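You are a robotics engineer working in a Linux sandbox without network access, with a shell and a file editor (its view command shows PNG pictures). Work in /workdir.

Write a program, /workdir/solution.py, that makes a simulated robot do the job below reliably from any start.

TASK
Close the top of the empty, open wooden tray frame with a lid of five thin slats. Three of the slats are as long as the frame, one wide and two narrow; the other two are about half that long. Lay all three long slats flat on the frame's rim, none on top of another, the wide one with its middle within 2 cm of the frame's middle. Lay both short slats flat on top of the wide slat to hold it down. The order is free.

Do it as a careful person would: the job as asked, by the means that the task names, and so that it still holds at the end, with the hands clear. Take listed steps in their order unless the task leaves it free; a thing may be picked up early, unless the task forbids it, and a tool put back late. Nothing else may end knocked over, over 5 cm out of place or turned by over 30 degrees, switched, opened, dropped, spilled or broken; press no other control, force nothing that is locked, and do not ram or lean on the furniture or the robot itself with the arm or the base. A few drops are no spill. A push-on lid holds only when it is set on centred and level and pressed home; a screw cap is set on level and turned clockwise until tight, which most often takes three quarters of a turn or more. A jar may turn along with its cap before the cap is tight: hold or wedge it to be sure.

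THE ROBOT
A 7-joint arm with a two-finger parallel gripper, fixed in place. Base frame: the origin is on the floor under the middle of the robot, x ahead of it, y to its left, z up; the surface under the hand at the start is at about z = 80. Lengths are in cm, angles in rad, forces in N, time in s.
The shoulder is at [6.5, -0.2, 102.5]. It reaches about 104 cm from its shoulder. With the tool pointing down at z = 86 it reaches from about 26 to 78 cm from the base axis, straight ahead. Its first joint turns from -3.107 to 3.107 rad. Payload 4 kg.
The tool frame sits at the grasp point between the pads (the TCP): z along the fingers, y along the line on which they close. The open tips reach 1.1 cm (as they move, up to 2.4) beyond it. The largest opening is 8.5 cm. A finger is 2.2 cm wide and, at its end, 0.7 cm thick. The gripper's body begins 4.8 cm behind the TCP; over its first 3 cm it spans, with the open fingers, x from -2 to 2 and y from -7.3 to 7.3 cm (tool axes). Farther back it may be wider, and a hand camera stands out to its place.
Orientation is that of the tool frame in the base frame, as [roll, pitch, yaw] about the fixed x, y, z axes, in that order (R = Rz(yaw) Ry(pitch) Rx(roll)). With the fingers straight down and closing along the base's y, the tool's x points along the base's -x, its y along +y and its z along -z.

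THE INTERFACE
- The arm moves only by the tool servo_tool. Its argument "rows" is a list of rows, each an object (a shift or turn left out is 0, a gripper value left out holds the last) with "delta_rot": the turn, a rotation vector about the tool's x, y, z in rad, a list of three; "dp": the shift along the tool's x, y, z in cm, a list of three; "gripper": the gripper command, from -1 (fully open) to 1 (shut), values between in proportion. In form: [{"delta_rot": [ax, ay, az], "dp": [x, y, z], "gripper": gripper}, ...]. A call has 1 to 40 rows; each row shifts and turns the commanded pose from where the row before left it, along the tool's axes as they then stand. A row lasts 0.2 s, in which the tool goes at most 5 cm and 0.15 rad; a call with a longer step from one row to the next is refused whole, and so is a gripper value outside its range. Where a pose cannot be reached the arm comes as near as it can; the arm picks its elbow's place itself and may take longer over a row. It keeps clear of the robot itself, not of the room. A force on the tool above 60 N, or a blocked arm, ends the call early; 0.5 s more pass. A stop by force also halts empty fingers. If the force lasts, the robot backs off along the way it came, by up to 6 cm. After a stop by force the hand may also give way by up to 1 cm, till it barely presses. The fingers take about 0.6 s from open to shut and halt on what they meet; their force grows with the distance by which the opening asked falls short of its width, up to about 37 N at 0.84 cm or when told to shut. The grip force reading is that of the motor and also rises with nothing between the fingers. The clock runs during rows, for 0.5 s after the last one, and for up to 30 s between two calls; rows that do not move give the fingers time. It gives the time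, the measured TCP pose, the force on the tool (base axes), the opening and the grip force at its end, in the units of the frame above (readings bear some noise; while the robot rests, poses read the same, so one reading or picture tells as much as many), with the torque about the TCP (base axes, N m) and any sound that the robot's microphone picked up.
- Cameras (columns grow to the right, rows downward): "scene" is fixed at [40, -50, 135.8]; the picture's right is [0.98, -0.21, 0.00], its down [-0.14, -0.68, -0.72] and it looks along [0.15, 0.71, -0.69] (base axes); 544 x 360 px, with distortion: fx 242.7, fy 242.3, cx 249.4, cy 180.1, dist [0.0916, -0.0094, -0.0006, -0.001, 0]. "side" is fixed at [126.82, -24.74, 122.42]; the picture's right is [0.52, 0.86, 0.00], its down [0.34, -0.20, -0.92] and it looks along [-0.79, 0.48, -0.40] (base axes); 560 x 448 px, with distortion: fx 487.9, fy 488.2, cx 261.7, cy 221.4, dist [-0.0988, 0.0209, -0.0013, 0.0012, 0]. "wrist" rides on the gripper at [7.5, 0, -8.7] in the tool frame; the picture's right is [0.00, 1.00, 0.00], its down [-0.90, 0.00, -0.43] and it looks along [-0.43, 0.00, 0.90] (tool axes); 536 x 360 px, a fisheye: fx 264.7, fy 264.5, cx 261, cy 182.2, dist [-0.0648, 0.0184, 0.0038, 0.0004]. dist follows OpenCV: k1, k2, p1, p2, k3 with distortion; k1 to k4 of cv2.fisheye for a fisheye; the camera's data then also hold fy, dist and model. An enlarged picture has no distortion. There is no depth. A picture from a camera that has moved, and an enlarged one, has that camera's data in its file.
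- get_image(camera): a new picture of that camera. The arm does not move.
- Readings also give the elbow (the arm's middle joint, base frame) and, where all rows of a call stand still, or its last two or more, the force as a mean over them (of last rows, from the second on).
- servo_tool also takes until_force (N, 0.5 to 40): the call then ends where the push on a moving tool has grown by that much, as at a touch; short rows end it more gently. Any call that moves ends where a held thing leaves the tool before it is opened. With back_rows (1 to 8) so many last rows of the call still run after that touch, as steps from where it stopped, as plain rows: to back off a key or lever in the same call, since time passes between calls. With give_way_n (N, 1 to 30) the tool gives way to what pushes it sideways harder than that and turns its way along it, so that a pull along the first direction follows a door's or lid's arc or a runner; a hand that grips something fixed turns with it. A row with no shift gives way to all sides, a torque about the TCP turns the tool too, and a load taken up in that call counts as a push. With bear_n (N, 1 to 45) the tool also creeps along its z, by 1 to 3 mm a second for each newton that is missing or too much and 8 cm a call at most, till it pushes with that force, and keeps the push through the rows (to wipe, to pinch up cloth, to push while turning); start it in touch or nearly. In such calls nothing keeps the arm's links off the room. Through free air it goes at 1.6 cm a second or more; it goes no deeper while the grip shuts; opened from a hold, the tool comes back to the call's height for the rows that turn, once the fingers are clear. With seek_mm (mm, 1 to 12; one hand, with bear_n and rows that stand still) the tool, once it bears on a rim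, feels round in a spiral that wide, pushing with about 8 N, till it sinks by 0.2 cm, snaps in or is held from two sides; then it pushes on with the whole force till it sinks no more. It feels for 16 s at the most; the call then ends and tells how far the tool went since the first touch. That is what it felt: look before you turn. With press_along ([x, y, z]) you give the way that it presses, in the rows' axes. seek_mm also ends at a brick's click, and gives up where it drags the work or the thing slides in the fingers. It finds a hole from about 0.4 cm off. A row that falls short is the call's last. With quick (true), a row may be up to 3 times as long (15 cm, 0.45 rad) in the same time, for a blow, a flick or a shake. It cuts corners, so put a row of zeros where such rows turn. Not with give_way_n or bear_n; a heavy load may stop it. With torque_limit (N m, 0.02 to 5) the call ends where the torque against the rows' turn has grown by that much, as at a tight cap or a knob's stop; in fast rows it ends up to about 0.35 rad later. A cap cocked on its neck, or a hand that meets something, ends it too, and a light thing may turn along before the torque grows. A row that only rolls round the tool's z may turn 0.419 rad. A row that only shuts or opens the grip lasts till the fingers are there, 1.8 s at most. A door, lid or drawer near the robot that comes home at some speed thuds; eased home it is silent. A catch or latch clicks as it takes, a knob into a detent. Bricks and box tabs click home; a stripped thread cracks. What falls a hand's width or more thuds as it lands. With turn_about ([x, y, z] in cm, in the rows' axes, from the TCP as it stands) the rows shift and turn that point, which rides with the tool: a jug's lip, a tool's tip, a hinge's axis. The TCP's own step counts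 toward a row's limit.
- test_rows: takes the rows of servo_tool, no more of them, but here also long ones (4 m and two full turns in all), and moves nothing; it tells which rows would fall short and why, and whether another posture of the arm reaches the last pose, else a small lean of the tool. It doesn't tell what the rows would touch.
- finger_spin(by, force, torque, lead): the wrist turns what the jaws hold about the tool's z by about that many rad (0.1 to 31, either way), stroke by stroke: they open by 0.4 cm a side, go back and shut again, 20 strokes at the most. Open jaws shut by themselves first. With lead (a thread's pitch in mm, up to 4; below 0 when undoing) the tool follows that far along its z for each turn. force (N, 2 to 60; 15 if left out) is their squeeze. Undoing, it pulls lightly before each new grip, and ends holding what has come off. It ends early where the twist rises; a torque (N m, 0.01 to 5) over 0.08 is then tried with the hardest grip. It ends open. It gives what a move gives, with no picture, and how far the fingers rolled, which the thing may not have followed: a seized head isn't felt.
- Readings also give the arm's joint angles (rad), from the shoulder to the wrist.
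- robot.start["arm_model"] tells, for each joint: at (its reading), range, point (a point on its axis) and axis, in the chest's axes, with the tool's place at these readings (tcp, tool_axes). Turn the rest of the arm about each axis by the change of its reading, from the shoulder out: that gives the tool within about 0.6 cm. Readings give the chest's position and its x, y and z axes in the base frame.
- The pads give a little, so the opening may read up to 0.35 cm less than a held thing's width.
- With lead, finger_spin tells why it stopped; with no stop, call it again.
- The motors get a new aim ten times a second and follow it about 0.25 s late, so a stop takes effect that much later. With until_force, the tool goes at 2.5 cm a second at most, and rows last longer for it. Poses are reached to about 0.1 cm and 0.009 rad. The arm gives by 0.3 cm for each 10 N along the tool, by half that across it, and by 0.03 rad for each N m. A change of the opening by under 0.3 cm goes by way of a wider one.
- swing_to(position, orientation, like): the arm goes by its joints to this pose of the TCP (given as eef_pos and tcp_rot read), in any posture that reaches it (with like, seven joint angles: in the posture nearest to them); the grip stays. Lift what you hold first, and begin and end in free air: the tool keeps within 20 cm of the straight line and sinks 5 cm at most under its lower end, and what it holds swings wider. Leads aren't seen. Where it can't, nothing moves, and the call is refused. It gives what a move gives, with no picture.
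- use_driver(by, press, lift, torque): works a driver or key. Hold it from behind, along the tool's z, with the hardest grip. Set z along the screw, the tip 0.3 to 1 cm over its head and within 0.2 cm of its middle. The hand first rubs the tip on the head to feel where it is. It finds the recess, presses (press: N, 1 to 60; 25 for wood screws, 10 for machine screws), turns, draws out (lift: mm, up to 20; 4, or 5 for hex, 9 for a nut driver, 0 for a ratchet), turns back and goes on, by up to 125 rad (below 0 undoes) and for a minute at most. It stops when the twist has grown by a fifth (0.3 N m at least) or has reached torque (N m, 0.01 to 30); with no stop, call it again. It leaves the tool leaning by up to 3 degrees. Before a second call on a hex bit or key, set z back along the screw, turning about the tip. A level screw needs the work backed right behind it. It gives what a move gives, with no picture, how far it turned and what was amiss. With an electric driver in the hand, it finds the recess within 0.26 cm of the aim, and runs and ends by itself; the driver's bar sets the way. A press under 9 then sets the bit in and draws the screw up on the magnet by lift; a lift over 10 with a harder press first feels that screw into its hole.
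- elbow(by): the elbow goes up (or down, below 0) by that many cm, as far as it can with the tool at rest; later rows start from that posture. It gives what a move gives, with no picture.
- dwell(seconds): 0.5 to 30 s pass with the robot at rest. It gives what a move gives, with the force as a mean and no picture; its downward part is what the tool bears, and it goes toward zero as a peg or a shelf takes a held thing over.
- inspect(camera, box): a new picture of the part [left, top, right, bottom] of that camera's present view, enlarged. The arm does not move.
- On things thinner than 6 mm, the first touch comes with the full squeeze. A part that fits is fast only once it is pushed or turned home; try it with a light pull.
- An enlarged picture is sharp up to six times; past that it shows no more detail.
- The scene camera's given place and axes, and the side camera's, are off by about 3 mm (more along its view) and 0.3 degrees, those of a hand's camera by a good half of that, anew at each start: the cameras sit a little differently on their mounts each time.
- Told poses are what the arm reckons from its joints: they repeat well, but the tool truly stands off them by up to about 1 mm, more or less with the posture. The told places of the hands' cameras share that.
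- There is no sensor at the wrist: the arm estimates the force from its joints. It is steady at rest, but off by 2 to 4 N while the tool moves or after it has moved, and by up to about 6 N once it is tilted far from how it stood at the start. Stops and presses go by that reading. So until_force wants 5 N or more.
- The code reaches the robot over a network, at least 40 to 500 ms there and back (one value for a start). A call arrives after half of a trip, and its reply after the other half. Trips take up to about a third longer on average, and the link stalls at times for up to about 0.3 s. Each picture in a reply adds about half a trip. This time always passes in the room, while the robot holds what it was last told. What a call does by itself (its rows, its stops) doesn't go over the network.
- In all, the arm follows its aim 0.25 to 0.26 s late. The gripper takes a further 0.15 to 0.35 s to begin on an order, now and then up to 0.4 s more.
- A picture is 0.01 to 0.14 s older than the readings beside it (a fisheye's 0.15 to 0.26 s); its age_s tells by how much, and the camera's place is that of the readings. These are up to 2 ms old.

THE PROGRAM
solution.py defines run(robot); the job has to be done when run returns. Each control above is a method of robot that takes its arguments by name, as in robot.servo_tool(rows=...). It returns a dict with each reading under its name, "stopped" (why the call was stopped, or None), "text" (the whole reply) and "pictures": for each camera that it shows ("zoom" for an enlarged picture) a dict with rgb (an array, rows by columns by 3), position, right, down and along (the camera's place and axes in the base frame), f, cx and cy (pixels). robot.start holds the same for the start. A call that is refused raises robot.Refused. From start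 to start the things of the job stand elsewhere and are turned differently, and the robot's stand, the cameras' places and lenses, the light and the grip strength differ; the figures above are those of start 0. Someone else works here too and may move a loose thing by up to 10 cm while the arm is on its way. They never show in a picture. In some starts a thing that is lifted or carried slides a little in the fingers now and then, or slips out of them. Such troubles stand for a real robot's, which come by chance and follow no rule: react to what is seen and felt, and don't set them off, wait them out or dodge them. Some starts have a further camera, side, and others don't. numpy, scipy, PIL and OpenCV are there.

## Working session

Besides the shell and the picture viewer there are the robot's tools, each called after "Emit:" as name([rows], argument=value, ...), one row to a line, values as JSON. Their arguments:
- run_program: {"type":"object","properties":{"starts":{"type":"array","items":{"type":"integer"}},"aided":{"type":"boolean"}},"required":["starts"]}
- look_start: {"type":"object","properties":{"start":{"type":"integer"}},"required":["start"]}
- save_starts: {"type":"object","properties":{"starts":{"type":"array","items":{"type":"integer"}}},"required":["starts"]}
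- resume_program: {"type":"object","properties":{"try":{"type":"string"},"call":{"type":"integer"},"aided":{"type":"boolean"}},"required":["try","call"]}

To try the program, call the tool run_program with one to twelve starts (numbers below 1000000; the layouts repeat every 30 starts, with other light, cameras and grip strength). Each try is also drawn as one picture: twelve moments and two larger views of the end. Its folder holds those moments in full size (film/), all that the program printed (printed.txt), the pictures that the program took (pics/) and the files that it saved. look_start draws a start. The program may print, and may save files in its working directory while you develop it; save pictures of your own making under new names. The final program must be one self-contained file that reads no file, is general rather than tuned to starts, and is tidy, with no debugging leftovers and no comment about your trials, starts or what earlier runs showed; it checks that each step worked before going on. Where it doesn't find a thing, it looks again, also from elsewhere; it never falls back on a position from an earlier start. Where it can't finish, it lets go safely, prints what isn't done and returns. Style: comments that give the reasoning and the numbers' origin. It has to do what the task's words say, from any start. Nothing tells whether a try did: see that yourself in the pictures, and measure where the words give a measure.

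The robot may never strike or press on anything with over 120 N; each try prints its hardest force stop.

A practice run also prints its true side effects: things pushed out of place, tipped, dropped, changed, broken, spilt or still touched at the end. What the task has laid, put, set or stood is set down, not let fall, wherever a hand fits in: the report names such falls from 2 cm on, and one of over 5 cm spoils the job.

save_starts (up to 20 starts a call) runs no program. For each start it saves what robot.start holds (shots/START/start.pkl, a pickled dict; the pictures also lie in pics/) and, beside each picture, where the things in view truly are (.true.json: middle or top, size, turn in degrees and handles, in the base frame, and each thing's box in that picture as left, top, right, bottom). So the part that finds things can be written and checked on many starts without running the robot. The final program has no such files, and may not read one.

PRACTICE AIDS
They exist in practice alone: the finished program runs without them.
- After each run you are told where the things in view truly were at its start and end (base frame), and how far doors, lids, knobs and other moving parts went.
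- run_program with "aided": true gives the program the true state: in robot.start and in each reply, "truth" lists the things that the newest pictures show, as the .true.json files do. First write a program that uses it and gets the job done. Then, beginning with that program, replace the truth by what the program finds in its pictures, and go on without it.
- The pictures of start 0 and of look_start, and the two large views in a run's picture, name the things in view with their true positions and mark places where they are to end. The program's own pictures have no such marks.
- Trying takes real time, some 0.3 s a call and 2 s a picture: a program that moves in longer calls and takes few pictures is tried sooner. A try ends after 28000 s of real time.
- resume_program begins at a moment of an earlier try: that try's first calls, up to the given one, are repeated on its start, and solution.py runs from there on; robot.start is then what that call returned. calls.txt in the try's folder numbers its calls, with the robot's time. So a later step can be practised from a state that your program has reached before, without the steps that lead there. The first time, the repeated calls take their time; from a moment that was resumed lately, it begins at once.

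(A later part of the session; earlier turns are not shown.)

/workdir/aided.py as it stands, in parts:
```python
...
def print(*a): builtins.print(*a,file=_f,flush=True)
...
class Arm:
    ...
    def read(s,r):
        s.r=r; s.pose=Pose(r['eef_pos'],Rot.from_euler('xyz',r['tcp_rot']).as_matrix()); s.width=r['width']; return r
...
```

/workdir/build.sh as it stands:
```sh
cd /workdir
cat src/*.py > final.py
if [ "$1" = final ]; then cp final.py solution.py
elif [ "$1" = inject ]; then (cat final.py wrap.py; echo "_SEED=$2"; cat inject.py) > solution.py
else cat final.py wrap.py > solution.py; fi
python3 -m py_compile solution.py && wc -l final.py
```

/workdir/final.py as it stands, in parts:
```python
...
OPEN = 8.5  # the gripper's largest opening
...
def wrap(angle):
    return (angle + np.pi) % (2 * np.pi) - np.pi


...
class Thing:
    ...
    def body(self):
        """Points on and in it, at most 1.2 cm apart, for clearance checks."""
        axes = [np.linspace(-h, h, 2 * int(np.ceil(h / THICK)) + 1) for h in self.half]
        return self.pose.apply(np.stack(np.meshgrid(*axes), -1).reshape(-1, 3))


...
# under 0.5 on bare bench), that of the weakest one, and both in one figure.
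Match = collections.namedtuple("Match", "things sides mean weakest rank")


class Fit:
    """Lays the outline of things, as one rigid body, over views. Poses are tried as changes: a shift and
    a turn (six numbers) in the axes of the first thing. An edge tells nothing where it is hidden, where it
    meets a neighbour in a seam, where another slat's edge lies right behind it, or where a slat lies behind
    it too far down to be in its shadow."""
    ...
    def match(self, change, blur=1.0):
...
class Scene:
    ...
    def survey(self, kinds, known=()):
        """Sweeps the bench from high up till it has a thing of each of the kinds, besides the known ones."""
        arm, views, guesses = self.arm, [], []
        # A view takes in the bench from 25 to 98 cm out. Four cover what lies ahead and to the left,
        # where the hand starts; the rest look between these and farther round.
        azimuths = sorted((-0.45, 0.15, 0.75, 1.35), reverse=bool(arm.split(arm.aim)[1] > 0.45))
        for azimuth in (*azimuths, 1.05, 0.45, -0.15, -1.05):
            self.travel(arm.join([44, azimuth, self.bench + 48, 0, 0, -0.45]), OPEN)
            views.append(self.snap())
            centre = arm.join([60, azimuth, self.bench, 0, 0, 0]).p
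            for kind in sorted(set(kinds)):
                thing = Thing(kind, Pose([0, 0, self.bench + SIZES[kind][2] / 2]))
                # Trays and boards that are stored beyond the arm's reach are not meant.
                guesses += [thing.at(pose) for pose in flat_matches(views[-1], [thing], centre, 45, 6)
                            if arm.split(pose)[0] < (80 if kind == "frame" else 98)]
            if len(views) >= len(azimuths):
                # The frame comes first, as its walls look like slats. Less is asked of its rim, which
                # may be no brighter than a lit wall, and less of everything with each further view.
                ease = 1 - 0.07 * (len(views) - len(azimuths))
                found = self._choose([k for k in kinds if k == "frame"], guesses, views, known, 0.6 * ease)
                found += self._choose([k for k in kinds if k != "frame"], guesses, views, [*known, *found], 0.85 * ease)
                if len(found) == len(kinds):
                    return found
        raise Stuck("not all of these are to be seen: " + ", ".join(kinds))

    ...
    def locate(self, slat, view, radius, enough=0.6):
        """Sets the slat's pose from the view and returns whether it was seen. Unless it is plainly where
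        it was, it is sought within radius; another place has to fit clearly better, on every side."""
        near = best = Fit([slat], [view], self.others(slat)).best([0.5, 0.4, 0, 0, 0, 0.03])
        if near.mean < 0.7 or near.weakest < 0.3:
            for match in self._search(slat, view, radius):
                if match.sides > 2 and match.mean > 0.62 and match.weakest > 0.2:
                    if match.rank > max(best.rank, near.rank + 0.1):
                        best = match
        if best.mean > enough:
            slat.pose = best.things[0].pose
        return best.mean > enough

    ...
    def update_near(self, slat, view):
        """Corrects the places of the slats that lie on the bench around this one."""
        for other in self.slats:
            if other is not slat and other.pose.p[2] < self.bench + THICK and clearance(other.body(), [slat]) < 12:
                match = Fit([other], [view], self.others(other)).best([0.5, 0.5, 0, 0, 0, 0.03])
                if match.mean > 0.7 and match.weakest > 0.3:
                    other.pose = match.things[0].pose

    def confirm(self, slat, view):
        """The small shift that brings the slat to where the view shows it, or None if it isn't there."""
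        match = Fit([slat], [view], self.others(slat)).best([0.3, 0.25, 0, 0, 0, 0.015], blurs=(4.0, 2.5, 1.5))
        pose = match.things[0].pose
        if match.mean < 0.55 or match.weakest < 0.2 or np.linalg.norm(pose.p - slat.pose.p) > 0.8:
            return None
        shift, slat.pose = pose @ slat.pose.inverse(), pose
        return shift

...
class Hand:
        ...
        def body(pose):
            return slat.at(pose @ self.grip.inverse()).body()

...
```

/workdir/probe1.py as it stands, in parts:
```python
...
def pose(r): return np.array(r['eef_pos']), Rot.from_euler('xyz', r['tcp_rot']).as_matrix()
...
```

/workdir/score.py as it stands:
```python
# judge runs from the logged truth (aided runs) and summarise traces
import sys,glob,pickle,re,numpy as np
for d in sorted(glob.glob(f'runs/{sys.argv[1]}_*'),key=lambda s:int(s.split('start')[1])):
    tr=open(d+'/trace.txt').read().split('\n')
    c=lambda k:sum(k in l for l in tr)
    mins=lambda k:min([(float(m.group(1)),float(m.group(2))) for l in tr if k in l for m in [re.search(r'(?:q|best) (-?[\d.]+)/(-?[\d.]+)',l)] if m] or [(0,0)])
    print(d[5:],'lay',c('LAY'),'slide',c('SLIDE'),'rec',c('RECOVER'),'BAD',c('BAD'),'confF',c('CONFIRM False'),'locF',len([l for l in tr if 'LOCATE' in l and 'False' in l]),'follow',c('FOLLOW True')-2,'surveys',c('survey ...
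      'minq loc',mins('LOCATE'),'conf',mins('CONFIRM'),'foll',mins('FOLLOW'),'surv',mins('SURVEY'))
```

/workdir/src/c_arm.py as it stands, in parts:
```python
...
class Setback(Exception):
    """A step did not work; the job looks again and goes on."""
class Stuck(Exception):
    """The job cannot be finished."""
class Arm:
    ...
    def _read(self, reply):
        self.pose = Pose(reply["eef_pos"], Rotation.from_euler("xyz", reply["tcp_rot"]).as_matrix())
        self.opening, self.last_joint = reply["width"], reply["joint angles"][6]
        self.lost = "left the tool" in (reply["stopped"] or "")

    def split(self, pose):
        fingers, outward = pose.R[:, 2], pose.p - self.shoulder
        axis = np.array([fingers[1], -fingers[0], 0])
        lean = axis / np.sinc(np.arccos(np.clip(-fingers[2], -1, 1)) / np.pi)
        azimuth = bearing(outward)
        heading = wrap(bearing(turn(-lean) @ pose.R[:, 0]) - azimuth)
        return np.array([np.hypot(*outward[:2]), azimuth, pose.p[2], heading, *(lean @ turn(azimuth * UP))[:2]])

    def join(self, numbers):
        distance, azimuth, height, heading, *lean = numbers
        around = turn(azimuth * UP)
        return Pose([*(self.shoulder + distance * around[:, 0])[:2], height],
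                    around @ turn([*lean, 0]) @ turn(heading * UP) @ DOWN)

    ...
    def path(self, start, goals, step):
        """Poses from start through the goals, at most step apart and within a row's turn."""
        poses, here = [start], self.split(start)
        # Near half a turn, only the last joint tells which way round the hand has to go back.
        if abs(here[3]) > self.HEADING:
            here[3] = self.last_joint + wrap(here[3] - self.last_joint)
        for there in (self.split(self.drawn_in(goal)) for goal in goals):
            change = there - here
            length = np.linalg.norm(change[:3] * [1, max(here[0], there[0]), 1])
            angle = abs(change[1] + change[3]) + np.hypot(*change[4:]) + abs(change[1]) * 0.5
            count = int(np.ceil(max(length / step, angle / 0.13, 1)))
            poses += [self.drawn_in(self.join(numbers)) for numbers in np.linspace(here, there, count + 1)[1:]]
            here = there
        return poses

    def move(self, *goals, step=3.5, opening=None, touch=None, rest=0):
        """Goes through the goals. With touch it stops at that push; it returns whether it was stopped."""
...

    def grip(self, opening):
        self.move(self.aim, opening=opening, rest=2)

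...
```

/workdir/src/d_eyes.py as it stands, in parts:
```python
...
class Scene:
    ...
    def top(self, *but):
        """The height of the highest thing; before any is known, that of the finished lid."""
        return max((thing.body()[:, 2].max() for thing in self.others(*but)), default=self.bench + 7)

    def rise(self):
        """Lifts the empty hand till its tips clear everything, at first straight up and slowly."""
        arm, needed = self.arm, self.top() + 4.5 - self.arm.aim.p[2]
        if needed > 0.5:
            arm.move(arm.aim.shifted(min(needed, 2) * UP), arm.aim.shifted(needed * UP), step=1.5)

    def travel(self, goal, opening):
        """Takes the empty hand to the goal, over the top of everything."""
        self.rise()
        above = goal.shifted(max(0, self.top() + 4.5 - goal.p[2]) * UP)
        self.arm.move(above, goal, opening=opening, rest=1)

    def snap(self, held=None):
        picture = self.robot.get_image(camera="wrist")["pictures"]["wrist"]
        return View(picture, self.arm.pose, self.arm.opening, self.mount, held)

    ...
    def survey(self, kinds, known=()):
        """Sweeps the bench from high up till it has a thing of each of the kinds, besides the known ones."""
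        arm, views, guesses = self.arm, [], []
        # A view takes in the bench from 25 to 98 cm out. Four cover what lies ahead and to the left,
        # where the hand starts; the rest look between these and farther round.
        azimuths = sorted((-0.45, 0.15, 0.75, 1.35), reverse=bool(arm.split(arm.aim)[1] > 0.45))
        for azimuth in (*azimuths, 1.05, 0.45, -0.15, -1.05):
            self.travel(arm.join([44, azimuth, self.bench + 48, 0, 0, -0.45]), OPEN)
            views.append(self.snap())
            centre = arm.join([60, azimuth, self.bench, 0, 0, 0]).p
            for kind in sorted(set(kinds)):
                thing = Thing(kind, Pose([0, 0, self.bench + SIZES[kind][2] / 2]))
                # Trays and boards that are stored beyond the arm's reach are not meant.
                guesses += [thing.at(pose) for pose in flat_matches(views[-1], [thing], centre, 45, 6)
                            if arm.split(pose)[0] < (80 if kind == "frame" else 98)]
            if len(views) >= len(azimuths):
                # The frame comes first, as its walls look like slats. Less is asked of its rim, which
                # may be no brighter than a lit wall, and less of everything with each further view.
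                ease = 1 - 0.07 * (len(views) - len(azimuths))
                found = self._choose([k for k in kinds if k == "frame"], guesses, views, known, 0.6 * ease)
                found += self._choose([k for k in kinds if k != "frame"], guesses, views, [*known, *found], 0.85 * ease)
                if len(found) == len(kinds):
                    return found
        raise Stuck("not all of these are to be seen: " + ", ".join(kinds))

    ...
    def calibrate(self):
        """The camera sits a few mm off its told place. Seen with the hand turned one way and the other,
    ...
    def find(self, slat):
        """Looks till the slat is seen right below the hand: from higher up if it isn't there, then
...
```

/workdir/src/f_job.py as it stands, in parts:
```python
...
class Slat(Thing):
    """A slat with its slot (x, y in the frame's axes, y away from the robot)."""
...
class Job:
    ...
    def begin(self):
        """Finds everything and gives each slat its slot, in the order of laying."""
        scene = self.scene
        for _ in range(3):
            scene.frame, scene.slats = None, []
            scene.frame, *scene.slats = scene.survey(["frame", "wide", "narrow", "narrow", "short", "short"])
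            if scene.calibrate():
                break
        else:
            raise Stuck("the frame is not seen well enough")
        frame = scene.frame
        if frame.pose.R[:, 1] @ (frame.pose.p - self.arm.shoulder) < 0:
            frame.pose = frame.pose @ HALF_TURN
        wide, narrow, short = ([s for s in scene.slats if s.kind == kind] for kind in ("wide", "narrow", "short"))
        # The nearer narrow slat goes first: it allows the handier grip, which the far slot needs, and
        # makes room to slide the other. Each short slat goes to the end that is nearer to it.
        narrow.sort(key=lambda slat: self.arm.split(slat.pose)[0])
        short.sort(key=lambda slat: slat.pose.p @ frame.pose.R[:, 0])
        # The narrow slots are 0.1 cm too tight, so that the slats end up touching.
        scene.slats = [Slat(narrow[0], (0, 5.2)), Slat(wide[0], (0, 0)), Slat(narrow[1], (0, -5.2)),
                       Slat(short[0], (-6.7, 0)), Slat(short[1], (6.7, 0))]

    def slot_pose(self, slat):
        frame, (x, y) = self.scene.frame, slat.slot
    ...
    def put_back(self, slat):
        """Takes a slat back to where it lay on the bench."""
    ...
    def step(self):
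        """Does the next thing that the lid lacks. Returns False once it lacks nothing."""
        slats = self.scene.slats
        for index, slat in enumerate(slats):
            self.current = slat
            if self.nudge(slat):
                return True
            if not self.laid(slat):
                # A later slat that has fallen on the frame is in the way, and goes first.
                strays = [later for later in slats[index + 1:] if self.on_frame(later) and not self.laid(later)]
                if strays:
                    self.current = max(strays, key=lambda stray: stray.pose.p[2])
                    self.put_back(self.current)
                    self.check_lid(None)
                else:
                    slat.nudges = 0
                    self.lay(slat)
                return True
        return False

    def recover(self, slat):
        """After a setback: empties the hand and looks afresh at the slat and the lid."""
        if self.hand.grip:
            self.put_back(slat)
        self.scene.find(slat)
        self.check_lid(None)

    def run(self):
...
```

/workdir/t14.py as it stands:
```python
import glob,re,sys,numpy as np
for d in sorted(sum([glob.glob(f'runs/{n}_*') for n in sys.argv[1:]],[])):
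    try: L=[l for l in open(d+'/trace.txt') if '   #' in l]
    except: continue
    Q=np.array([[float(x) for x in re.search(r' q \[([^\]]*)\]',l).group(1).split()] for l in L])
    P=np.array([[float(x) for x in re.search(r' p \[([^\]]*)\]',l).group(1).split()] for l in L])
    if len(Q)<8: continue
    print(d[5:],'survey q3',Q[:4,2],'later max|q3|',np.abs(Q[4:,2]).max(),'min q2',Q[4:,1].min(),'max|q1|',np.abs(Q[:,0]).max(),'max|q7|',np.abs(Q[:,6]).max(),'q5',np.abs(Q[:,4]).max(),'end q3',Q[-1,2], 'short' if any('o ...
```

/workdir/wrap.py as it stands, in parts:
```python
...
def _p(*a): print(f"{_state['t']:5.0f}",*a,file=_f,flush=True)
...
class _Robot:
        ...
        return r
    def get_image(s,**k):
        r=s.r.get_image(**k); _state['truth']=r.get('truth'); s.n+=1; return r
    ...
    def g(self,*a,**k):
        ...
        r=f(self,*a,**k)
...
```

```bash
cd /workdir && python - <<'EOF'
def edit(p,*pairs):
    s=open(p).read()
    for a,b in pairs:
        assert s.count(a)==1,(p,a,s.count(a))
        s=s.replace(a,b)
    open(p,'w').write(s)
edit('src/c_arm.py',
('''        self.opening, self.last_joint = reply["width"], reply["joint angles"][6]
''','''        self.opening, self.joints = reply["width"], reply["joint angles"]
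'''),
('''            here[3] = self.last_joint + wrap(here[3] - self.last_joint)
''','''            here[3] = self.joints[6] + wrap(here[3] - self.joints[6])
'''),
('''    def grip(self, opening):
''','''    def swing(self, goal):
        """Goes to the goal in the plain posture: first joint toward it, elbow up. With the upper arm
        upright, rows would let the first and third joints wind up against each other, to their stops."""
        _, azimuth, _, heading, _, _ = self.split(goal).tolist()
        angles = Rotation.from_matrix(goal.R).as_euler("xyz")
        # Where the swing is refused, the rows below go the whole way; else they let the hand settle.
        with contextlib.suppress(self.robot.Refused):
            reply = self.robot.swing_to(position=goal.p.tolist(), orientation=angles.tolist(),
                                        like=[azimuth, 0.2, 0, 1.3, 0, 1.5, heading])
            self._read(reply)
            self.aim = self.pose
            if reply["stopped"]:
                raise Setback(reply["stopped"])
        self.move(goal)

    def grip(self, opening):
'''))
edit('src/d_eyes.py',
('''    def rise(self):
        """Lifts the empty hand till its tips clear everything, at first straight up and slowly."""
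        arm, needed = self.arm, self.top() + 4.5 - self.arm.aim.p[2]
''','''    def rise(self, spare=0):
        """Lifts the empty hand till its tips clear everything by 2 cm and spare, at first straight up."""
        arm, needed = self.arm, self.top() + 4.5 + spare - self.arm.aim.p[2]
'''),
('''    def snap(self, held=None):
''','''    def swing(self, goal):
        self.rise(spare=5)  # a swing may sink by that much
        self.arm.swing(goal)

    def untwist(self):
        """Brings the arm back to the plain posture if its third joint has turned the elbow far aside."""
        arm = self.arm
        if abs(arm.joints[2]) > 1.0:
            self.swing(arm.join([50, arm.split(arm.aim)[1], self.bench + 25, 0, 0, 0]))

    def snap(self, held=None):
'''),
('''            self.travel(arm.join([44, azimuth, self.bench + 48, 0, 0, -0.45]), OPEN)
''','''            self.swing(arm.join([44, azimuth, self.bench + 48, 0, 0, -0.45]))
'''))
edit('src/f_job.py',
('''            scene.frame, *scene.slats = scene.survey(["frame", "wide", "narrow", "narrow", "short", "short"])
            if scene.calibrate():
                break
''','''            with contextlib.suppress(Setback):
                scene.frame, *scene.slats = scene.survey(["frame", "wide", "narrow", "narrow", "short", "short"])
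                if scene.calibrate():
                    break
'''),
('''            self.put_back(slat)
        self.scene.find(slat)
''','''            self.put_back(slat)
        self.scene.untwist()
        self.scene.find(slat)
'''),
('''        slats = self.scene.slats
        for index, slat in enumerate(slats):
''','''        slats = self.scene.slats
        self.scene.untwist()
        for index, slat in enumerate(slats):
'''),
('''            if scene.calibrate():
                    break
        else:
            raise Stuck("the frame is not seen well enough")
''','''            if scene.calibrate():
                    break
        else:
            raise Stuck("the frame is not seen well enough")
'''),
('''                       Slat(short[0], (-6.7, 0)), Slat(short[1], (6.7, 0))]
''','''                       Slat(short[0], (-6.7, 0)), Slat(short[1], (6.7, 0))]
        self.current = scene.slats[0]
'''))
edit('wrap.py',('''    def get_image(s,**k):''','''    def swing_to(s,**k):
        try: r=s.r.swing_to(**k)
        except s.Refused as e: _p('SWING REFUSED',str(e)[:200]); raise
        _state['t']=r['time_s']; s.n+=1
        _p(f"    #{s.n} SWING p",np.array(r['eef_pos']),'F',r['wrist_force'],'q',np.round(r['joint angles'],1),(r['stopped'] or '')[:70]); return r
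    def get_image(s,**k):'''))
EOF
sh build.sh
```

```text
1160 final.py
```

Emit:
run_program(starts=[127,2,25,19], aided=true)

```text
start 127: the program ran to its end; ended at 212 s after 110 calls; force stops 0; side effects: none; picture: runs/019_start127/film.png
truly, at the start (base frame, cm): long slat middle [77.6, 14.8, 80.6], turned -126.0 degrees; tray frame middle [50.2, 36.1, 82.3], turned 135.0 degrees; long slat middle [62.2, 2.4, 80.6], turned 138.0 degrees; wide slat middle [14.4, 63.9, 80.6], turned 135.0 degrees; short slat middle [51.5, -0.2, 80.6], turned 135.0 degrees; short slat middle [16.9, 38.7, 80.6], turned -105.0 degrees
truly, at the end (base frame, cm): long slat middle [46.4, 32.4, 85.2], turned 135.0 degrees; tray frame middle [50.2, 36.1, 82.3], turned 135.0 degrees; long slat middle [54.0, 39.8, 85.2], turned 135.0 degrees; wide slat middle [50.3, 36.1, 85.2], turned -45.0 degrees; short slat middle [54.8, 31.3, 86.4], turned 135.0 degrees; short slat middle [45.3, 40.8, 86.4], turned -45.0 degrees; dry leaf middle [58.4, 48.3, 80.3], turned 78.0 degrees; dry leaf middle [56.5, 55.4, 80.5], turned -16.0 degrees; dry leaf middle [42.3, 59.3, 80.5], turned 71.0 degrees; dry leaf middle [79.2, 28.3, 80.2], turned 66.0 degrees; dry leaf middle [69.4, 59.0, 80.4], turned -178.0 degrees; dry leaf middle [81.4, 44.3, 80.5], turned 106.0 degrees; dry leaf middle [55.2, 66.9, 80.2], turned 36.0 degrees; dry leaf middle [71.3, 61.3, 80.7], turned -78.0 degrees; dry leaf middle [66.6, 69.8, 80.3], turned 164.0 degrees; dry leaf middle [74.3, 65.9, 80.4], turned 82.0 degrees
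The lid is laid.

start 2: the program ran to its end; ended at 290 s after 154 calls; force stops 0; side effects: none; picture: runs/019_start2/film.png
truly, at the start (base frame, cm): long slat middle [70.9, 11.7, 80.6], turned 161.0 degrees; tray frame middle [33.4, 28.1, 82.3], turned -42.0 degrees; long slat middle [59.0, 26.2, 80.6], turned 46.0 degrees; wide slat middle [11.7, 53.6, 80.6], turned 135.0 degrees; short slat middle [42.6, 5.3, 80.6], turned -73.0 degrees; short slat middle [11.1, 35.3, 80.6], turned 80.0 degrees
truly, at the end (base frame, cm): long slat middle [30.0, 24.3, 85.2], turned 137.0 degrees; tray frame middle [33.4, 28.1, 82.3], turned -43.0 degrees; long slat middle [37.0, 32.1, 85.2], turned -43.0 degrees; wide slat middle [33.6, 28.1, 85.2], turned -43.0 degrees; short slat middle [38.5, 23.5, 86.4], turned -43.0 degrees; short slat middle [28.2, 33.1, 86.4], turned 137.0 degrees; dry leaf middle [51.4, 48.3, 80.3], turned 78.0 degrees; dry leaf middle [49.4, 55.4, 80.5], turned -16.0 degrees; dry leaf middle [35.2, 59.3, 80.5], turned 71.0 degrees; dry leaf middle [39.8, 62.2, 80.2], turned 70.0 degrees; dry leaf middle [72.1, 28.3, 80.2], turned 66.0 degrees
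Setback with a narrow slat: the slat slipped out of the fingers
Setback with a narrow slat: the slat slipped out of the fingers
The lid is laid.

start 25: the program ran to its end; ended at 244 s after 138 calls; force stops 0; side effects: none; picture: runs/019_start25/film.png
truly, at the start (base frame, cm): long slat middle [87.3, 16.0, 80.6], turned -107.0 degrees; tray frame middle [64.1, 29.7, 82.3], turned 57.0 degrees; long slat middle [65.3, -7.4, 80.6], turned 100.0 degrees; wide slat middle [25.4, 71.9, 80.6], turned 135.0 degrees; short slat middle [43.9, 11.8, 80.6], turned -99.0 degrees; short slat middle [51.5, 41.6, 80.6], turned -158.0 degrees
truly, at the end (base frame, cm): long slat middle [59.5, 32.5, 85.2], turned -123.0 degrees; tray frame middle [64.1, 29.7, 82.3], turned 57.0 degrees; long slat middle [68.6, 27.0, 85.2], turned -123.0 degrees; wide slat middle [64.1, 29.9, 85.2], turned 57.0 degrees; short slat middle [60.4, 24.1, 86.4], turned -123.0 degrees; short slat middle [67.6, 35.4, 86.4], turned -123.0 degrees; dry leaf middle [62.0, 44.7, 80.3], turned 78.0 degrees; dry leaf middle [82.7, 24.7, 80.2], turned 66.0 degrees; dry leaf middle [60.1, 51.9, 80.5], turned -16.0 degrees; dry leaf middle [84.9, 40.8, 80.5], turned 106.0 degrees; dry leaf middle [72.9, 55.4, 80.4], turned -178.0 degrees; dry leaf middle [74.8, 57.8, 80.7], turned -78.0 degrees; dry leaf middle [45.9, 55.7, 80.5], turned 71.0 degrees; dry leaf middle [50.4, 58.7, 80.2], turned 70.0 degrees; dry leaf middle [58.7, 63.4, 80.2], turned 36.0 degrees; dry leaf middle [85.3, 56.2, 80.4], turned -55.0 degrees
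Setback with a narrow slat: the slat slipped out of the fingers
Setback with a narrow slat: the slat slipped out of the fingers
The lid is laid.

start 19: the program ran to its end; ended at 242 s after 117 calls; force stops 0; side effects: none; picture: runs/019_start19/film.png
truly, at the start (base frame, cm): long slat middle [62.0, -6.2, 80.6], turned -47.0 degrees; tray frame middle [64.3, 33.0, 82.3], turned 140.0 degrees; long slat middle [49.6, 7.7, 80.6], turned -134.0 degrees; wide slat middle [18.9, 51.8, 80.6], turned 135.0 degrees; short slat middle [41.9, 25.6, 80.6], turned 98.0 degrees; short slat middle [23.6, 24.0, 80.6], turned -61.0 degrees; dry leaf middle [54.9, 44.7, 80.3], turned 78.0 degrees; dry leaf middle [75.6, 24.7, 80.2], turned 66.0 degrees
truly, at the end (base frame, cm): long slat middle [60.9, 29.0, 85.2], turned -40.0 degrees; tray frame middle [64.3, 33.0, 82.3], turned 140.0 degrees; long slat middle [67.8, 37.0, 85.2], turned 140.0 degrees; wide slat middle [64.5, 32.9, 85.2], turned -40.0 degrees; short slat middle [69.5, 28.7, 86.4], turned -40.0 degrees; short slat middle [59.3, 37.5, 86.4], turned 139.0 degrees; dry leaf middle [75.6, 24.7, 80.2], turned 66.0 degrees; dry leaf middle [77.8, 40.8, 80.5], turned 106.0 degrees; dry leaf middle [54.9, 44.7, 80.3], turned 78.0 degrees; dry leaf middle [53.0, 51.9, 80.5], turned -16.0 degrees; dry leaf middle [65.9, 55.4, 80.4], turned -178.0 degrees; dry leaf middle [67.8, 57.8, 80.7], turned -78.0 degrees; dry leaf middle [82.4, 52.2, 80.4], turned 160.0 degrees; dry leaf middle [78.2, 56.2, 80.4], turned -55.0 degrees; dry leaf middle [85.0, 53.5, 80.4], turned 134.0 degrees; dry leaf middle [92.8, 44.0, 80.4], turned -41.0 degrees
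The lid is laid.
```

```bash
cd /workdir && python t14.py 019; grep -h SWING runs/019_*/trace.txt | cut -c1-150; python score.py 019; grep -v '   #' runs/019_start2/trace.txt | cut -c1-170 | sed -n 1,90p
```

```text
019_start127 survey q3 [ 0.3  0.3 -0.  -0. ] later max|q3| 1.3 min q2 0.0 max|q1| 1.3 max|q7| 1.8 q5 0.8 end q3 -0.2 
019_start19 survey q3 [-0.1 -0.1 -0.1 -0.1] later max|q3| 1.6 min q2 0.0 max|q1| 0.8 max|q7| 1.7 q5 1.0 end q3 -0.4 
019_start2 survey q3 [ 0.2  0.2 -0.1 -0.1] later max|q3| 1.0 min q2 0.0 max|q1| 1.2 max|q7| 1.6 q5 0.6 end q3 0.0 
019_start25 survey q3 [-0.2 -0.2 -0.2 -0.2] later max|q3| 1.2 min q2 0.0 max|q1| 1.1 max|q7| 1.7 q5 1.0 end q3 -0.1 
    8     #1 SWING p [ 45.65 -19.16 128.03] F [0.1, 0.4, -2.0] q [-0.2  0.   0.3  1.2 -0.   1.5  0. ] 
   14     #4 SWING p [ 49.47   6.49 127.98] F [2.5, -0.2, -1.7] q [ 0.1  0.  -0.   1.2 -0.   1.5  0. ] 
   20     #7 SWING p [ 38.15  30.05 128.02] F [0.3, -0.2, 0.0] q [ 0.4  0.  -0.3  1.2  0.   1.5 -0. ] 
   21 SWING REFUSED it found no way there; nothing moved
    8     #1 SWING p [ 45.63 -19.16 127.99] F [2.0, -0.1, -2.4] q [-0.6  0.  -0.1  1.2  0.   1.5  0. ] 
   14     #4 SWING p [ 49.47   6.61 127.94] F [-1.0, 1.0, -0.5] q [ 0.   0.  -0.1  1.2  0.   1.5  0. ] 
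   20     #7 SWING p [ 38.23  30.05 127.97] F [-2.3, 2.1, -2.0] q [ 0.6  0.  -0.1  1.2  0.   1.5 -0. ] 
   21 SWING REFUSED it found no way there; nothing moved
    8     #1 SWING p [ 45.64 -19.18 128.04] F [1.0, 0.7, -0.3] q [-0.3  0.   0.2  1.2 -0.   1.5  0. ] 
   14     #4 SWING p [ 49.55   6.49 128.04] F [0.4, 0.2, -0.2] q [ 0.   0.  -0.1  1.2  0.   1.5  0. ] 
   21     #7 SWING p [ 38.11  30.04 127.98] F [0.6, 1.2, -0.5] q [ 0.6  0.  -0.2  1.2  0.   1.5 -0. ] 
   22 SWING REFUSED it found no way there; nothing moved
    8     #1 SWING p [ 45.63 -19.2  128.04] F [-1.1, -0.2, -1.7] q [-0.6  0.  -0.2  1.2  0.   1.5  0. ] 
   14     #4 SWING p [ 49.44   6.6  127.97] F [0.4, -1.3, -0.8] q [ 0.   0.  -0.2  1.2  0.   1.5  0. ] 
   20     #7 SWING p [ 38.2   30.03 128.02] F [1.6, -2.8, -2.5] q [ 0.6  0.  -0.2  1.2  0.   1.5 -0. ] 
   21 SWING REFUSED it found no way there; nothing moved
  131     #64 SWING p [ 55.29   8.18 104.94] F [1.9, 0.9, -1.0] q [ 0.2  0.5 -0.   1.2  0.   1.4  0. ] 
019_start2 lay 8 slide 2 rec 2 BAD 1 confF 0 locF 0 follow 2 surveys 4 minq loc (0.85, 0.63) conf (0.66, 0.25) foll (0.64, 0.42) surv (0.84, 0.54)
019_start19 lay 5 slide 2 rec 0 BAD 1 confF 1 locF 0 follow 0 surveys 4 minq loc (0.68, 0.45) conf (0.06, -0.02) foll (0.58, 0.51) surv (0.79, 0.48)
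019_start25 lay 7 slide 2 rec 2 BAD 0 confF 0 locF 0 follow 0 surveys 4 minq loc (0.81, 0.5) conf (0.86, 0.5) foll (0.58, 0.18) surv (0.67, 0.07)
019_start127 lay 5 slide 2 rec 0 BAD 0 confF 0 locF 0 follow 0 surveys 4 minq loc (0.73, 0.31) conf (0.9, 0.76) foll (0.53, 0.33) surv (0.72, 0.47)
    9   PIC 0 survey
   16   PIC 1 survey
   22   PIC 2 survey
   22 SWING REFUSED it found no way there; nothing moved
   29   PIC 3 survey
   29 SURVEY frame [33.48 28.11 82.3 ] q 0.93/0.86 n90
   29 SURVEY wide [11.85 53.6  80.6 ] q 0.88/0.81 n90
   29 SURVEY narrow [59.   26.17 80.6 ] q 0.84/0.54 n90
   29 SURVEY narrow [70.91 11.6  80.6 ] q 0.86/0.78 n90
   29 SURVEY short [11.23 35.41 80.6 ] q 0.89/0.83 n90
   29 SURVEY short [42.75  5.34 80.6 ] q 0.90/0.86 n90
   37   PIC 4 calibrate
   37   FOLLOW True 1 old 0.66 new 0.89 [ 0.26 -0.08] q 0.89/0.73 n2 err [-0.29 -0.18  0.  ] -0.5 tilt 0/0
   44   PIC 5 calibrate
   44   FOLLOW True 1 old 0.60 new 0.90 [-0.33  0.16] q 0.90/0.73 n2 err [ 0.06 -0.08  0.  ] -0.5 tilt 0/0
   44 CALIB True [ 0.21 -0.06 -0.14] 80.0 err [-0.12 -0.13 -0.  ] -0.5 tilt 0/0
   44 LAY narrow (0, 5.2)
   48   PIC 6 find
   48   LOCATE narrow True [59.09 26.13 80.6 ] q 0.89/0.81 n1 err [ 0.01 -0.11  0.  ] -0.5 tilt 0/0
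   48   GRASP tilt 0 x 0.0 roll 0 open 6.4 h 0.3 stretch 60.2
   50   PIC 7 pick
   50   CONFIRM True q 0.66/0.25 n1 err [-5.66 -0.1   0.  ] -0.4 tilt 0/0 BAD
   62   PIC 8 lay
   62   FOLLOW False 1 old 0.85 new 0.86 [-0.07  0.01] (best 0.86/0.78) n2 err [ 0.12  0.13 -0.  ] -0.5 tilt 0/0
   62   SET roll 0 [37.09 31.95 86.96]
   72   PIC 9 check_lid
   72   FOLLOW False 1 old 0.90 new 0.90 [0.01 0.01] (best 0.90/0.72) n2 err [ 0.12  0.13 -0.  ] 0.5 tilt 0/0
   72   LOCATE narrow True [41.39 28.04 85.2 ] q 0.89/0.73 n43 err [ 0.04  0.09 -0.  ] 0.2 tilt 0/0
   72 LID [ 5.81  0.03 -0.01]
   72 LAY narrow (0, 5.2)
   76   PIC 10 find
   76   LOCATE narrow True [41.42 28.02 85.2 ] q 0.88/0.72 n1 err [ 0.08  0.1  -0.  ] 0.2 tilt 0/0
   76   GRASP tilt 0 x 0.0 roll 0 open 6.4 h -1.4 stretch 47.7
   78   PIC 11 pick
   78   CONFIRM True q 0.86/0.67 n1 err [ 0.13  0.09 -0.  ] 0.2 tilt 0/0
   86 RECOVER narrow
   87   PIC 12 find
   87   LOCATE narrow True [41.44 28.   85.2 ] q 0.87/0.70 n1 err [ 0.17  0.16 -0.  ] 0.4 tilt 0/0
   89   PIC 13 check_lid
   89   FOLLOW False 1 old 0.87 new 0.87 [-0.01  0.03] (best 0.87/0.63) n2 err [ 0.12  0.13 -0.  ] 0.5 tilt 0/0
   89   UNMOVED narrow True q 0.88/0.71 n1 err [ 0.13  0.15 -0.  ] 0.4 tilt 0/0
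   89 LID [ 5.83  0.02 -0.  ]
   89 LAY narrow (0, 5.2)
   92   PIC 14 find
   92   LOCATE narrow True [41.43 28.01 85.2 ] q 0.87/0.68 n1 err [ 0.16  0.16 -0.  ] 0.4 tilt 0/0
   92   GRASP tilt 0 x 0.0 roll 0 open 6.4 h -1.4 stretch 47.7
   94   PIC 15 pick
   94   CONFIRM True q 0.87/0.68 n1 err [ 0.14  0.13 -0.  ] 0.3 tilt 0/0
  102   PIC 16 lay
  102   FOLLOW False 1 old 0.86 new 0.86 [-0.01  0.02] (best 0.86/0.78) n2 err [ 0.12  0.13 -0.  ] 0.5 tilt 0/0
  102   SET roll 0 [37.09 31.95 86.97]
  112   PIC 17 check_lid
  112   FOLLOW False 1 old 0.89 new 0.89 [0.   0.03] (best 0.89/0.66) n2 err [ 0.12  0.13 -0.  ] 0.5 tilt 0/0
  112   LOCATE narrow True [37.05 32.05 85.2 ] q 0.88/0.76 n1 err [ 0.08  0.13 -0.  ] -0.3 tilt 0/0
  112 LID [-0.1   0.04  0.01]
  112 LAY wide (0, 0)
  119   PIC 18 find
  119   LOCATE wide True [11.84 53.63 80.6 ] q 0.88/0.75 n1 err [-0.08 -0.13  0.  ] -0.1 tilt 0/0
  119   GRASP tilt 0 x 0.0 roll 0 open 7.8 h 0.9 stretch 55.0
  121   PIC 19 pick
  121   CONFIRM True q 0.88/0.75 n1 err [-0.17 -0.17  0.  ] -0.1 tilt 0/0
  135   PIC 20 lay
  135   FOLLOW False 2 old 0.88 new 0.88 [-0.    0.03] (best 0.88/0.81) n2 err [ 0.12  0.13 -0.  ] 0.5 tilt 0/0
  135   SET roll 0 [32.29 26.72 86.63]
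  144   PIC 21 check_lid
  144   FOLLOW False 2 old 0.85 new 0.87 [0.05 0.06] (best 0.87/0.52) n2 err [ 0.12  0.13 -0.  ] 0.5 tilt 0/0
  144   LOCATE wide True [32.4  26.64 85.2 ] q 0.90/0.72 n1 err [ 0.05  0.1  -0.  ] 0.5 tilt 0/0
  144   UNMOVED narrow True q 0.89/0.75 n1 err [ 0.08  0.09 -0.  ] 0.5 tilt 0/0
  144 LID [-0.09  0.15  0.  ] [ 0.13 -1.88  0.  ]
  144 SLIDE wide [0.68 0.74 0.  ] 1.88 7.5
  160   PIC 22 check_lid
  160   FOLLOW False 2 old 0.87 new 0.87 [0.01 0.  ] (best 0.87/0.71) n2 err [ 0.12  0.13 -0.  ] 0.5 tilt 0/0
  160   LOCATE wide True [33.74 28.06 85.2 ] q 0.85/0.63 n1 err [ 0.13  0.21 -0.  ] 0.1 tilt 0/0
  160   UNMOVED narrow True q 0.85/0.75 n1 err [ 0.07  0.09 -0.  ] 0.7 tilt 0/0
  160 LID [-0.1   0.14  0.  ] [ 0.15  0.07 -0.01]
  160 LAY narrow (0, -5.2)
  164   PIC 23 find
  164   LOCATE narrow True [70.94 11.68 80.6 ] q 0.86/0.63 n1 err [-0.04  0.01  0.  ] -0.2 tilt 0/0
  164   GRASP tilt 0 x 4.0 roll 0 open 6.4 h -0.5 stretch 70.3
  166   PIC 24 pick
  166   CONFIRM True q 0.92/0.88 n1 err [-0.03  0.01  0.  ] -0.2 tilt 0/0
  174 RECOVER narrow
  177   PIC 25 find
  177   LOCATE narrow True [70.97 11.4  80.6 ] q 0.88/0.71 n1 err [ 0.1  -0.07  0.  ] 0.0 tilt 0/0
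  181   PIC 26 check_lid
  181   FOLLOW False 3 old 0.86 new 0.86 [ 0. -0.] (best 0.86/0.61) n2 err [ 0.12  0.13 -0.  ] 0.5 tilt 0/0
  181   UNMOVED narrow True q 0.84/0.74 n1 err [ 0.07  0.08 -0.  ] 0.5 tilt 0/0
  181   UNMOVED wide True q 0.85/0.63 n1 err [ 0.1  0.2 -0. ] 0.0 tilt 0/0
  181 LID [-0.1   0.13  0.  ] [ 0.12  0.06 -0.01]
  181 LAY narrow (0, -5.2)
```

```bash
cd /workdir && python - <<'EOF'
import glob,re,numpy as np
good=[];bad=[]
for f in sorted(glob.glob('runs/01[0-9]_*/trace.txt')):
    for l in open(f):
        m=re.search(r'CONFIRM (\w+) (?:q|\(best) (-?[\d.]+)/(-?[\d.]+).*err \[([^\]]*)\]',l)
        if m:
            e=np.abs([float(x) for x in m.group(4).split()]).max()
            (bad if e>0.6 else good).append((float(m.group(2)),float(m.group(3)),m.group(1),round(e,1),f[5:-10]))
print(len(good),len(bad))
print('good lowest mean',sorted(good)[:14])
print('good lowest weak',sorted(good,key=lambda g:g[1])[:14])
print('bad',sorted(bad,reverse=True))
EOF
cat runs/017_start127/pics/000_scene.json | head -30 | tr -d '\n ' ; python - <<'EOF'
from PIL import Image
import glob
ims=[Image.open(f) for f in ['/workdir/runs/017_start127/pics/000_scene.png','/workdir/runs/017_start127/pics/000_side.png','/workdir/start0/pics/000_scene.png','/workdir/start0/pics/000_side.png']]
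W=Image.new('RGB',(1300,960))
for i,im in enumerate(ims): W.paste(im,((i%2)*650,(i//2)*480))
W.save('/workdir/v/body.png')
EOF
```

```text
251 25
good lowest mean [(0.41, -0.27, 'False', np.float64(0.2), '015_start30'), (0.49, 0.13, 'False', np.float64(0.3), '011_start28'), (0.49, 0.17, 'False', np.float64(0.3), '011_start28'), (0.5, -0.32, 'False', np.float64(0.2), '015_start30'), (0.64, 0.03, 'False', np.float64(0.1), '015_start33'), (0.64, 0.04, 'False', np.float64(0.1), '015_start33'), (0.64, 0.48, 'True', np.float64(0.2), '011_start19'), (0.69, 0.54, 'True', np.float64(0.2), '015_start35'), (0.71, 0.59, 'True', np.float64(0.2), '015_start35'), (0.72, 0.34, 'True', np.float64(0.1), '015_start30'), (0.72, 0.43, 'True', np.float64(0.1), '015_start32'), (0.72, 0.58, 'True', np.float64(0.0), '015_start32'), (0.73, 0.56, 'True', np.float64(0.2), '015_start35'), (0.74, 0.29, 'True', np.float64(0.1), '015_start32')]
good lowest weak [(0.5, -0.32, 'False', np.float64(0.2), '015_start30'), (0.41, -0.27, 'False', np.float64(0.2), '015_start30'), (0.64, 0.03, 'False', np.float64(0.1), '015_start33'), (0.64, 0.04, 'False', np.float64(0.1), '015_start33'), (0.75, 0.08, 'False', np.float64(0.1), '015_start32'), (0.76, 0.11, 'False', np.float64(0.1), '015_start32'), (0.49, 0.13, 'False', np.float64(0.3), '011_start28'), (0.49, 0.17, 'False', np.float64(0.3), '011_start28'), (0.83, 0.25, 'True', np.float64(0.2), '011_start19'), (0.79, 0.28, 'True', np.float64(0.1), '011_start26'), (0.74, 0.29, 'True', np.float64(0.1), '015_start32'), (0.72, 0.34, 'True', np.float64(0.1), '015_start30'), (0.72, 0.43, 'True', np.float64(0.1), '015_start32'), (0.83, 0.46, 'True', np.float64(0.1), '011_start26')]
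bad [(0.89, 0.76, 'True', np.float64(1.3), '011_start23'), (0.88, 0.77, 'True', np.float64(1.4), '011_start23'), (0.87, 0.7, 'True', np.float64(1.4), '011_start23'), (0.86, 0.75, 'True', np.float64(1.5), '011_start23'), (0.66, 0.25, 'True', np.float64(5.7), '019_start2'), (0.58, 0.02, 'False', np.float64(7.4), '015_start39'), (0.56, 0.25, 'False', np.float64(1.2), '011_start23'), (0.36, 0.04, 'False', np.float64(1.2), '011_start23'), (0.35, 0.12, 'False', np.float64(1.2), '011_start23'), (0.35, 0.08, 'False', np.float64(1.2), '011_start23'), (0.32, 0.12, 'False', np.float64(1.2), '011_start23'), (0.3, 0.13, 'False', np.float64(1.2), '011_start23'), (0.3, 0.03, 'False', np.float64(1.2), '011_start23'), (0.29, 0.15, 'False', np.float64(1.2), '011_start23'), (0.29, 0.06, 'False', np.float64(6.0), '016_start43'), (0.27, -0.18, 'False', np.float64(1.2), '011_start23'), (0.26, 0.07, 'False', np.float64(1.2), '011_start23'), (0.24, -0.03, 'False', np.float64(1.2), '011_start23'), (0.23, 0.09, 'False', np.float64(5.0), '010_start3'), (0.23, -0.02, 'False', np.float64(8.0), '015_start31'), (0.21, 0.01, 'False', np.float64(5.4), '015_start33'), (0.18, 0.09, 'False', np.float64(5.4), '011_start29'), (0.18, -0.16, 'False', np.float64(1.2), '011_start23'), (0.17, -0.06, 'False', np.float64(7.0), '011_start19'), (0.06, -0.02, 'False', np.float64(5.6), '019_start19')]
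{"position":[5.0,65.0,151.8],"right":[-0.245,-0.9695,0.0],"down":[-0.7929,0.2004,-0.5754],"along":[0.5579,-0.141,-0.8178],"f":206.8,"cx":249.4,"cy":180.1,"fy":206.4,"dist":[0.0916,-0.0094,-0.0006,-0.001,0],"model":"radial","age_s":0.05}
```

View /workdir/v/body.png

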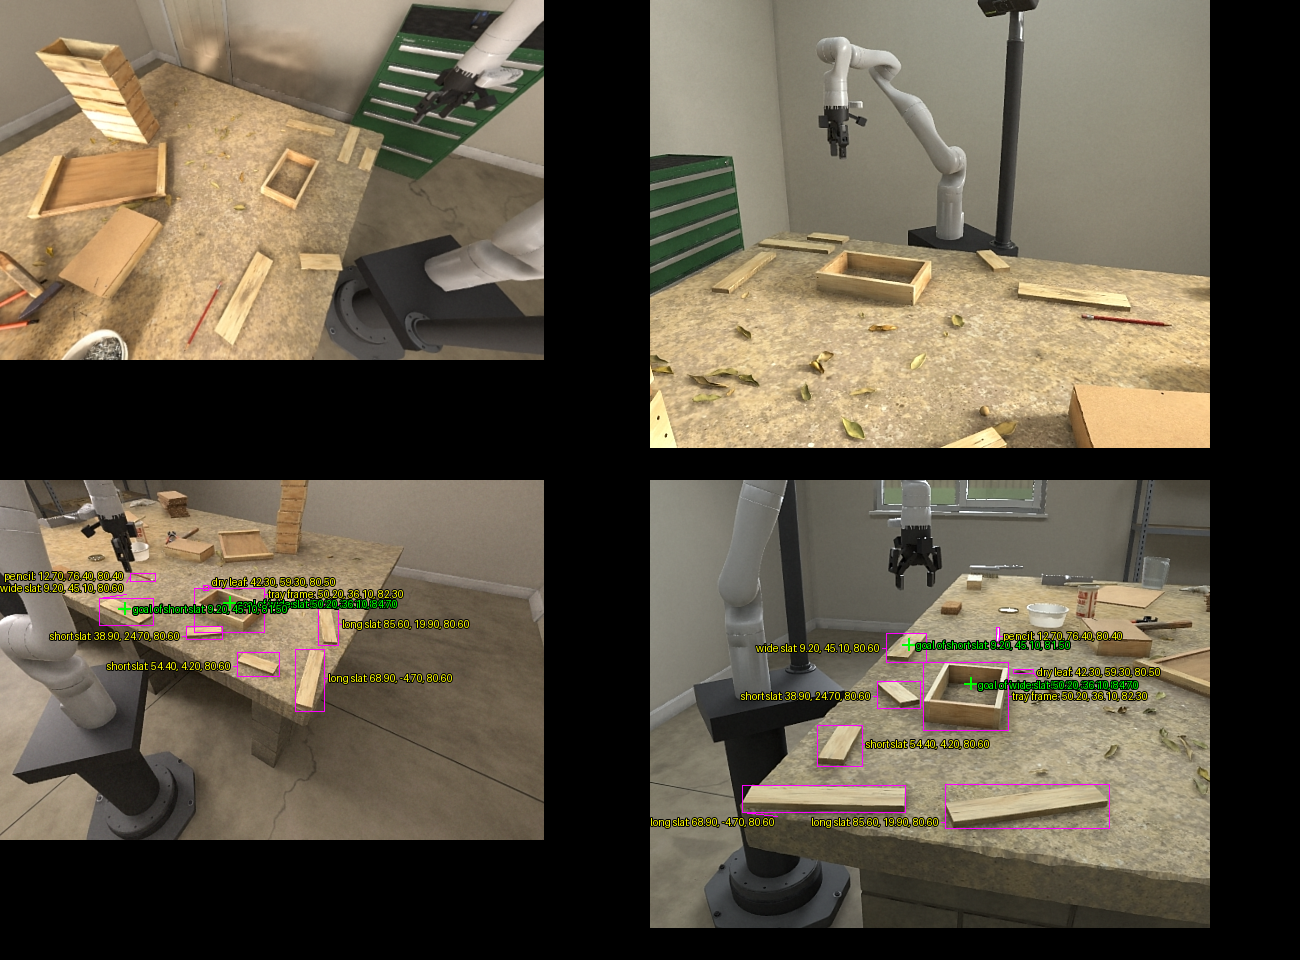

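```bash
cd /workdir && python - <<'EOF'
def edit(p,*pairs):
    s=open(p).read()
    for a,b in pairs:
        assert s.count(a)==1,(p,a,s.count(a))
        s=s.replace(a,b)
    open(p,'w').write(s)
edit('src/c_arm.py',
('''        # Where the swing is refused, the rows below go the whole way; else they let the hand settle.
''','''        # Beside the robot's mast the swing is refused, and rows go the whole way, with the elbow giving
        # way to it. Otherwise they only let the hand settle.
'''))
edit('src/d_eyes.py',
('''            self.swing(arm.join([44, azimuth, self.bench + 48, 0, 0, -0.45]))
''','''            with contextlib.suppress(Setback):  # a view from short of the pose is as good
                self.swing(arm.join([44, azimuth, self.bench + 48, 0, 0, -0.45]))
'''),
('''        # A view takes in the bench from 25 to 98 cm out. Four cover what lies ahead and to the left,
        # where the hand starts; the rest look between these and farther round.
''','''        # A view takes in the bench from 25 to 98 cm out. Four cover what lies ahead and to the left,
        # as far round as the robot's mast allows; the rest look between these and farther right.
'''),
('''        if match.mean < 0.55 or match.weakest < 0.2 or np.linalg.norm(pose.p - slat.pose.p) > 0.8:
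''','''        # A slat that was moved lengthwise still fits along its sides, so its ends have to fit too.
        if not plain(match) or np.linalg.norm(pose.p - slat.pose.p) > 0.8:
'''),
('''        if near.mean < 0.7 or near.weakest < 0.3:
''','''        if not plain(near):
'''),
('''                if match.mean > 0.7 and match.weakest > 0.3:
''','''                if plain(match):
'''))
edit('src/b_vision.py',
('''Match = collections.namedtuple("Match", "things sides mean weakest rank")
''','''Match = collections.namedtuple("Match", "things sides mean weakest rank")


def plain(match):
    """Whether a match leaves no doubt: well above bare bench on the whole, and with a step on every side."""
    return match.mean > 0.7 and match.weakest > 0.3
'''))
EOF
sh build.sh; grep -n "plain" final.py
```

```text
1168 final.py
299:def plain(match):
511:        """Goes to the goal in the plain posture: first joint toward it, elbow up. With the upper arm
574:        """Brings the arm back to the plain posture if its third joint has turned the elbow far aside."""
702:        """Sets the slat's pose from the view and returns whether it was seen. Unless it is plainly where
705:        if not plain(near):
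727:                if plain(match):
735:        if not plain(match) or np.linalg.norm(pose.p - slat.pose.p) > 0.8:
```

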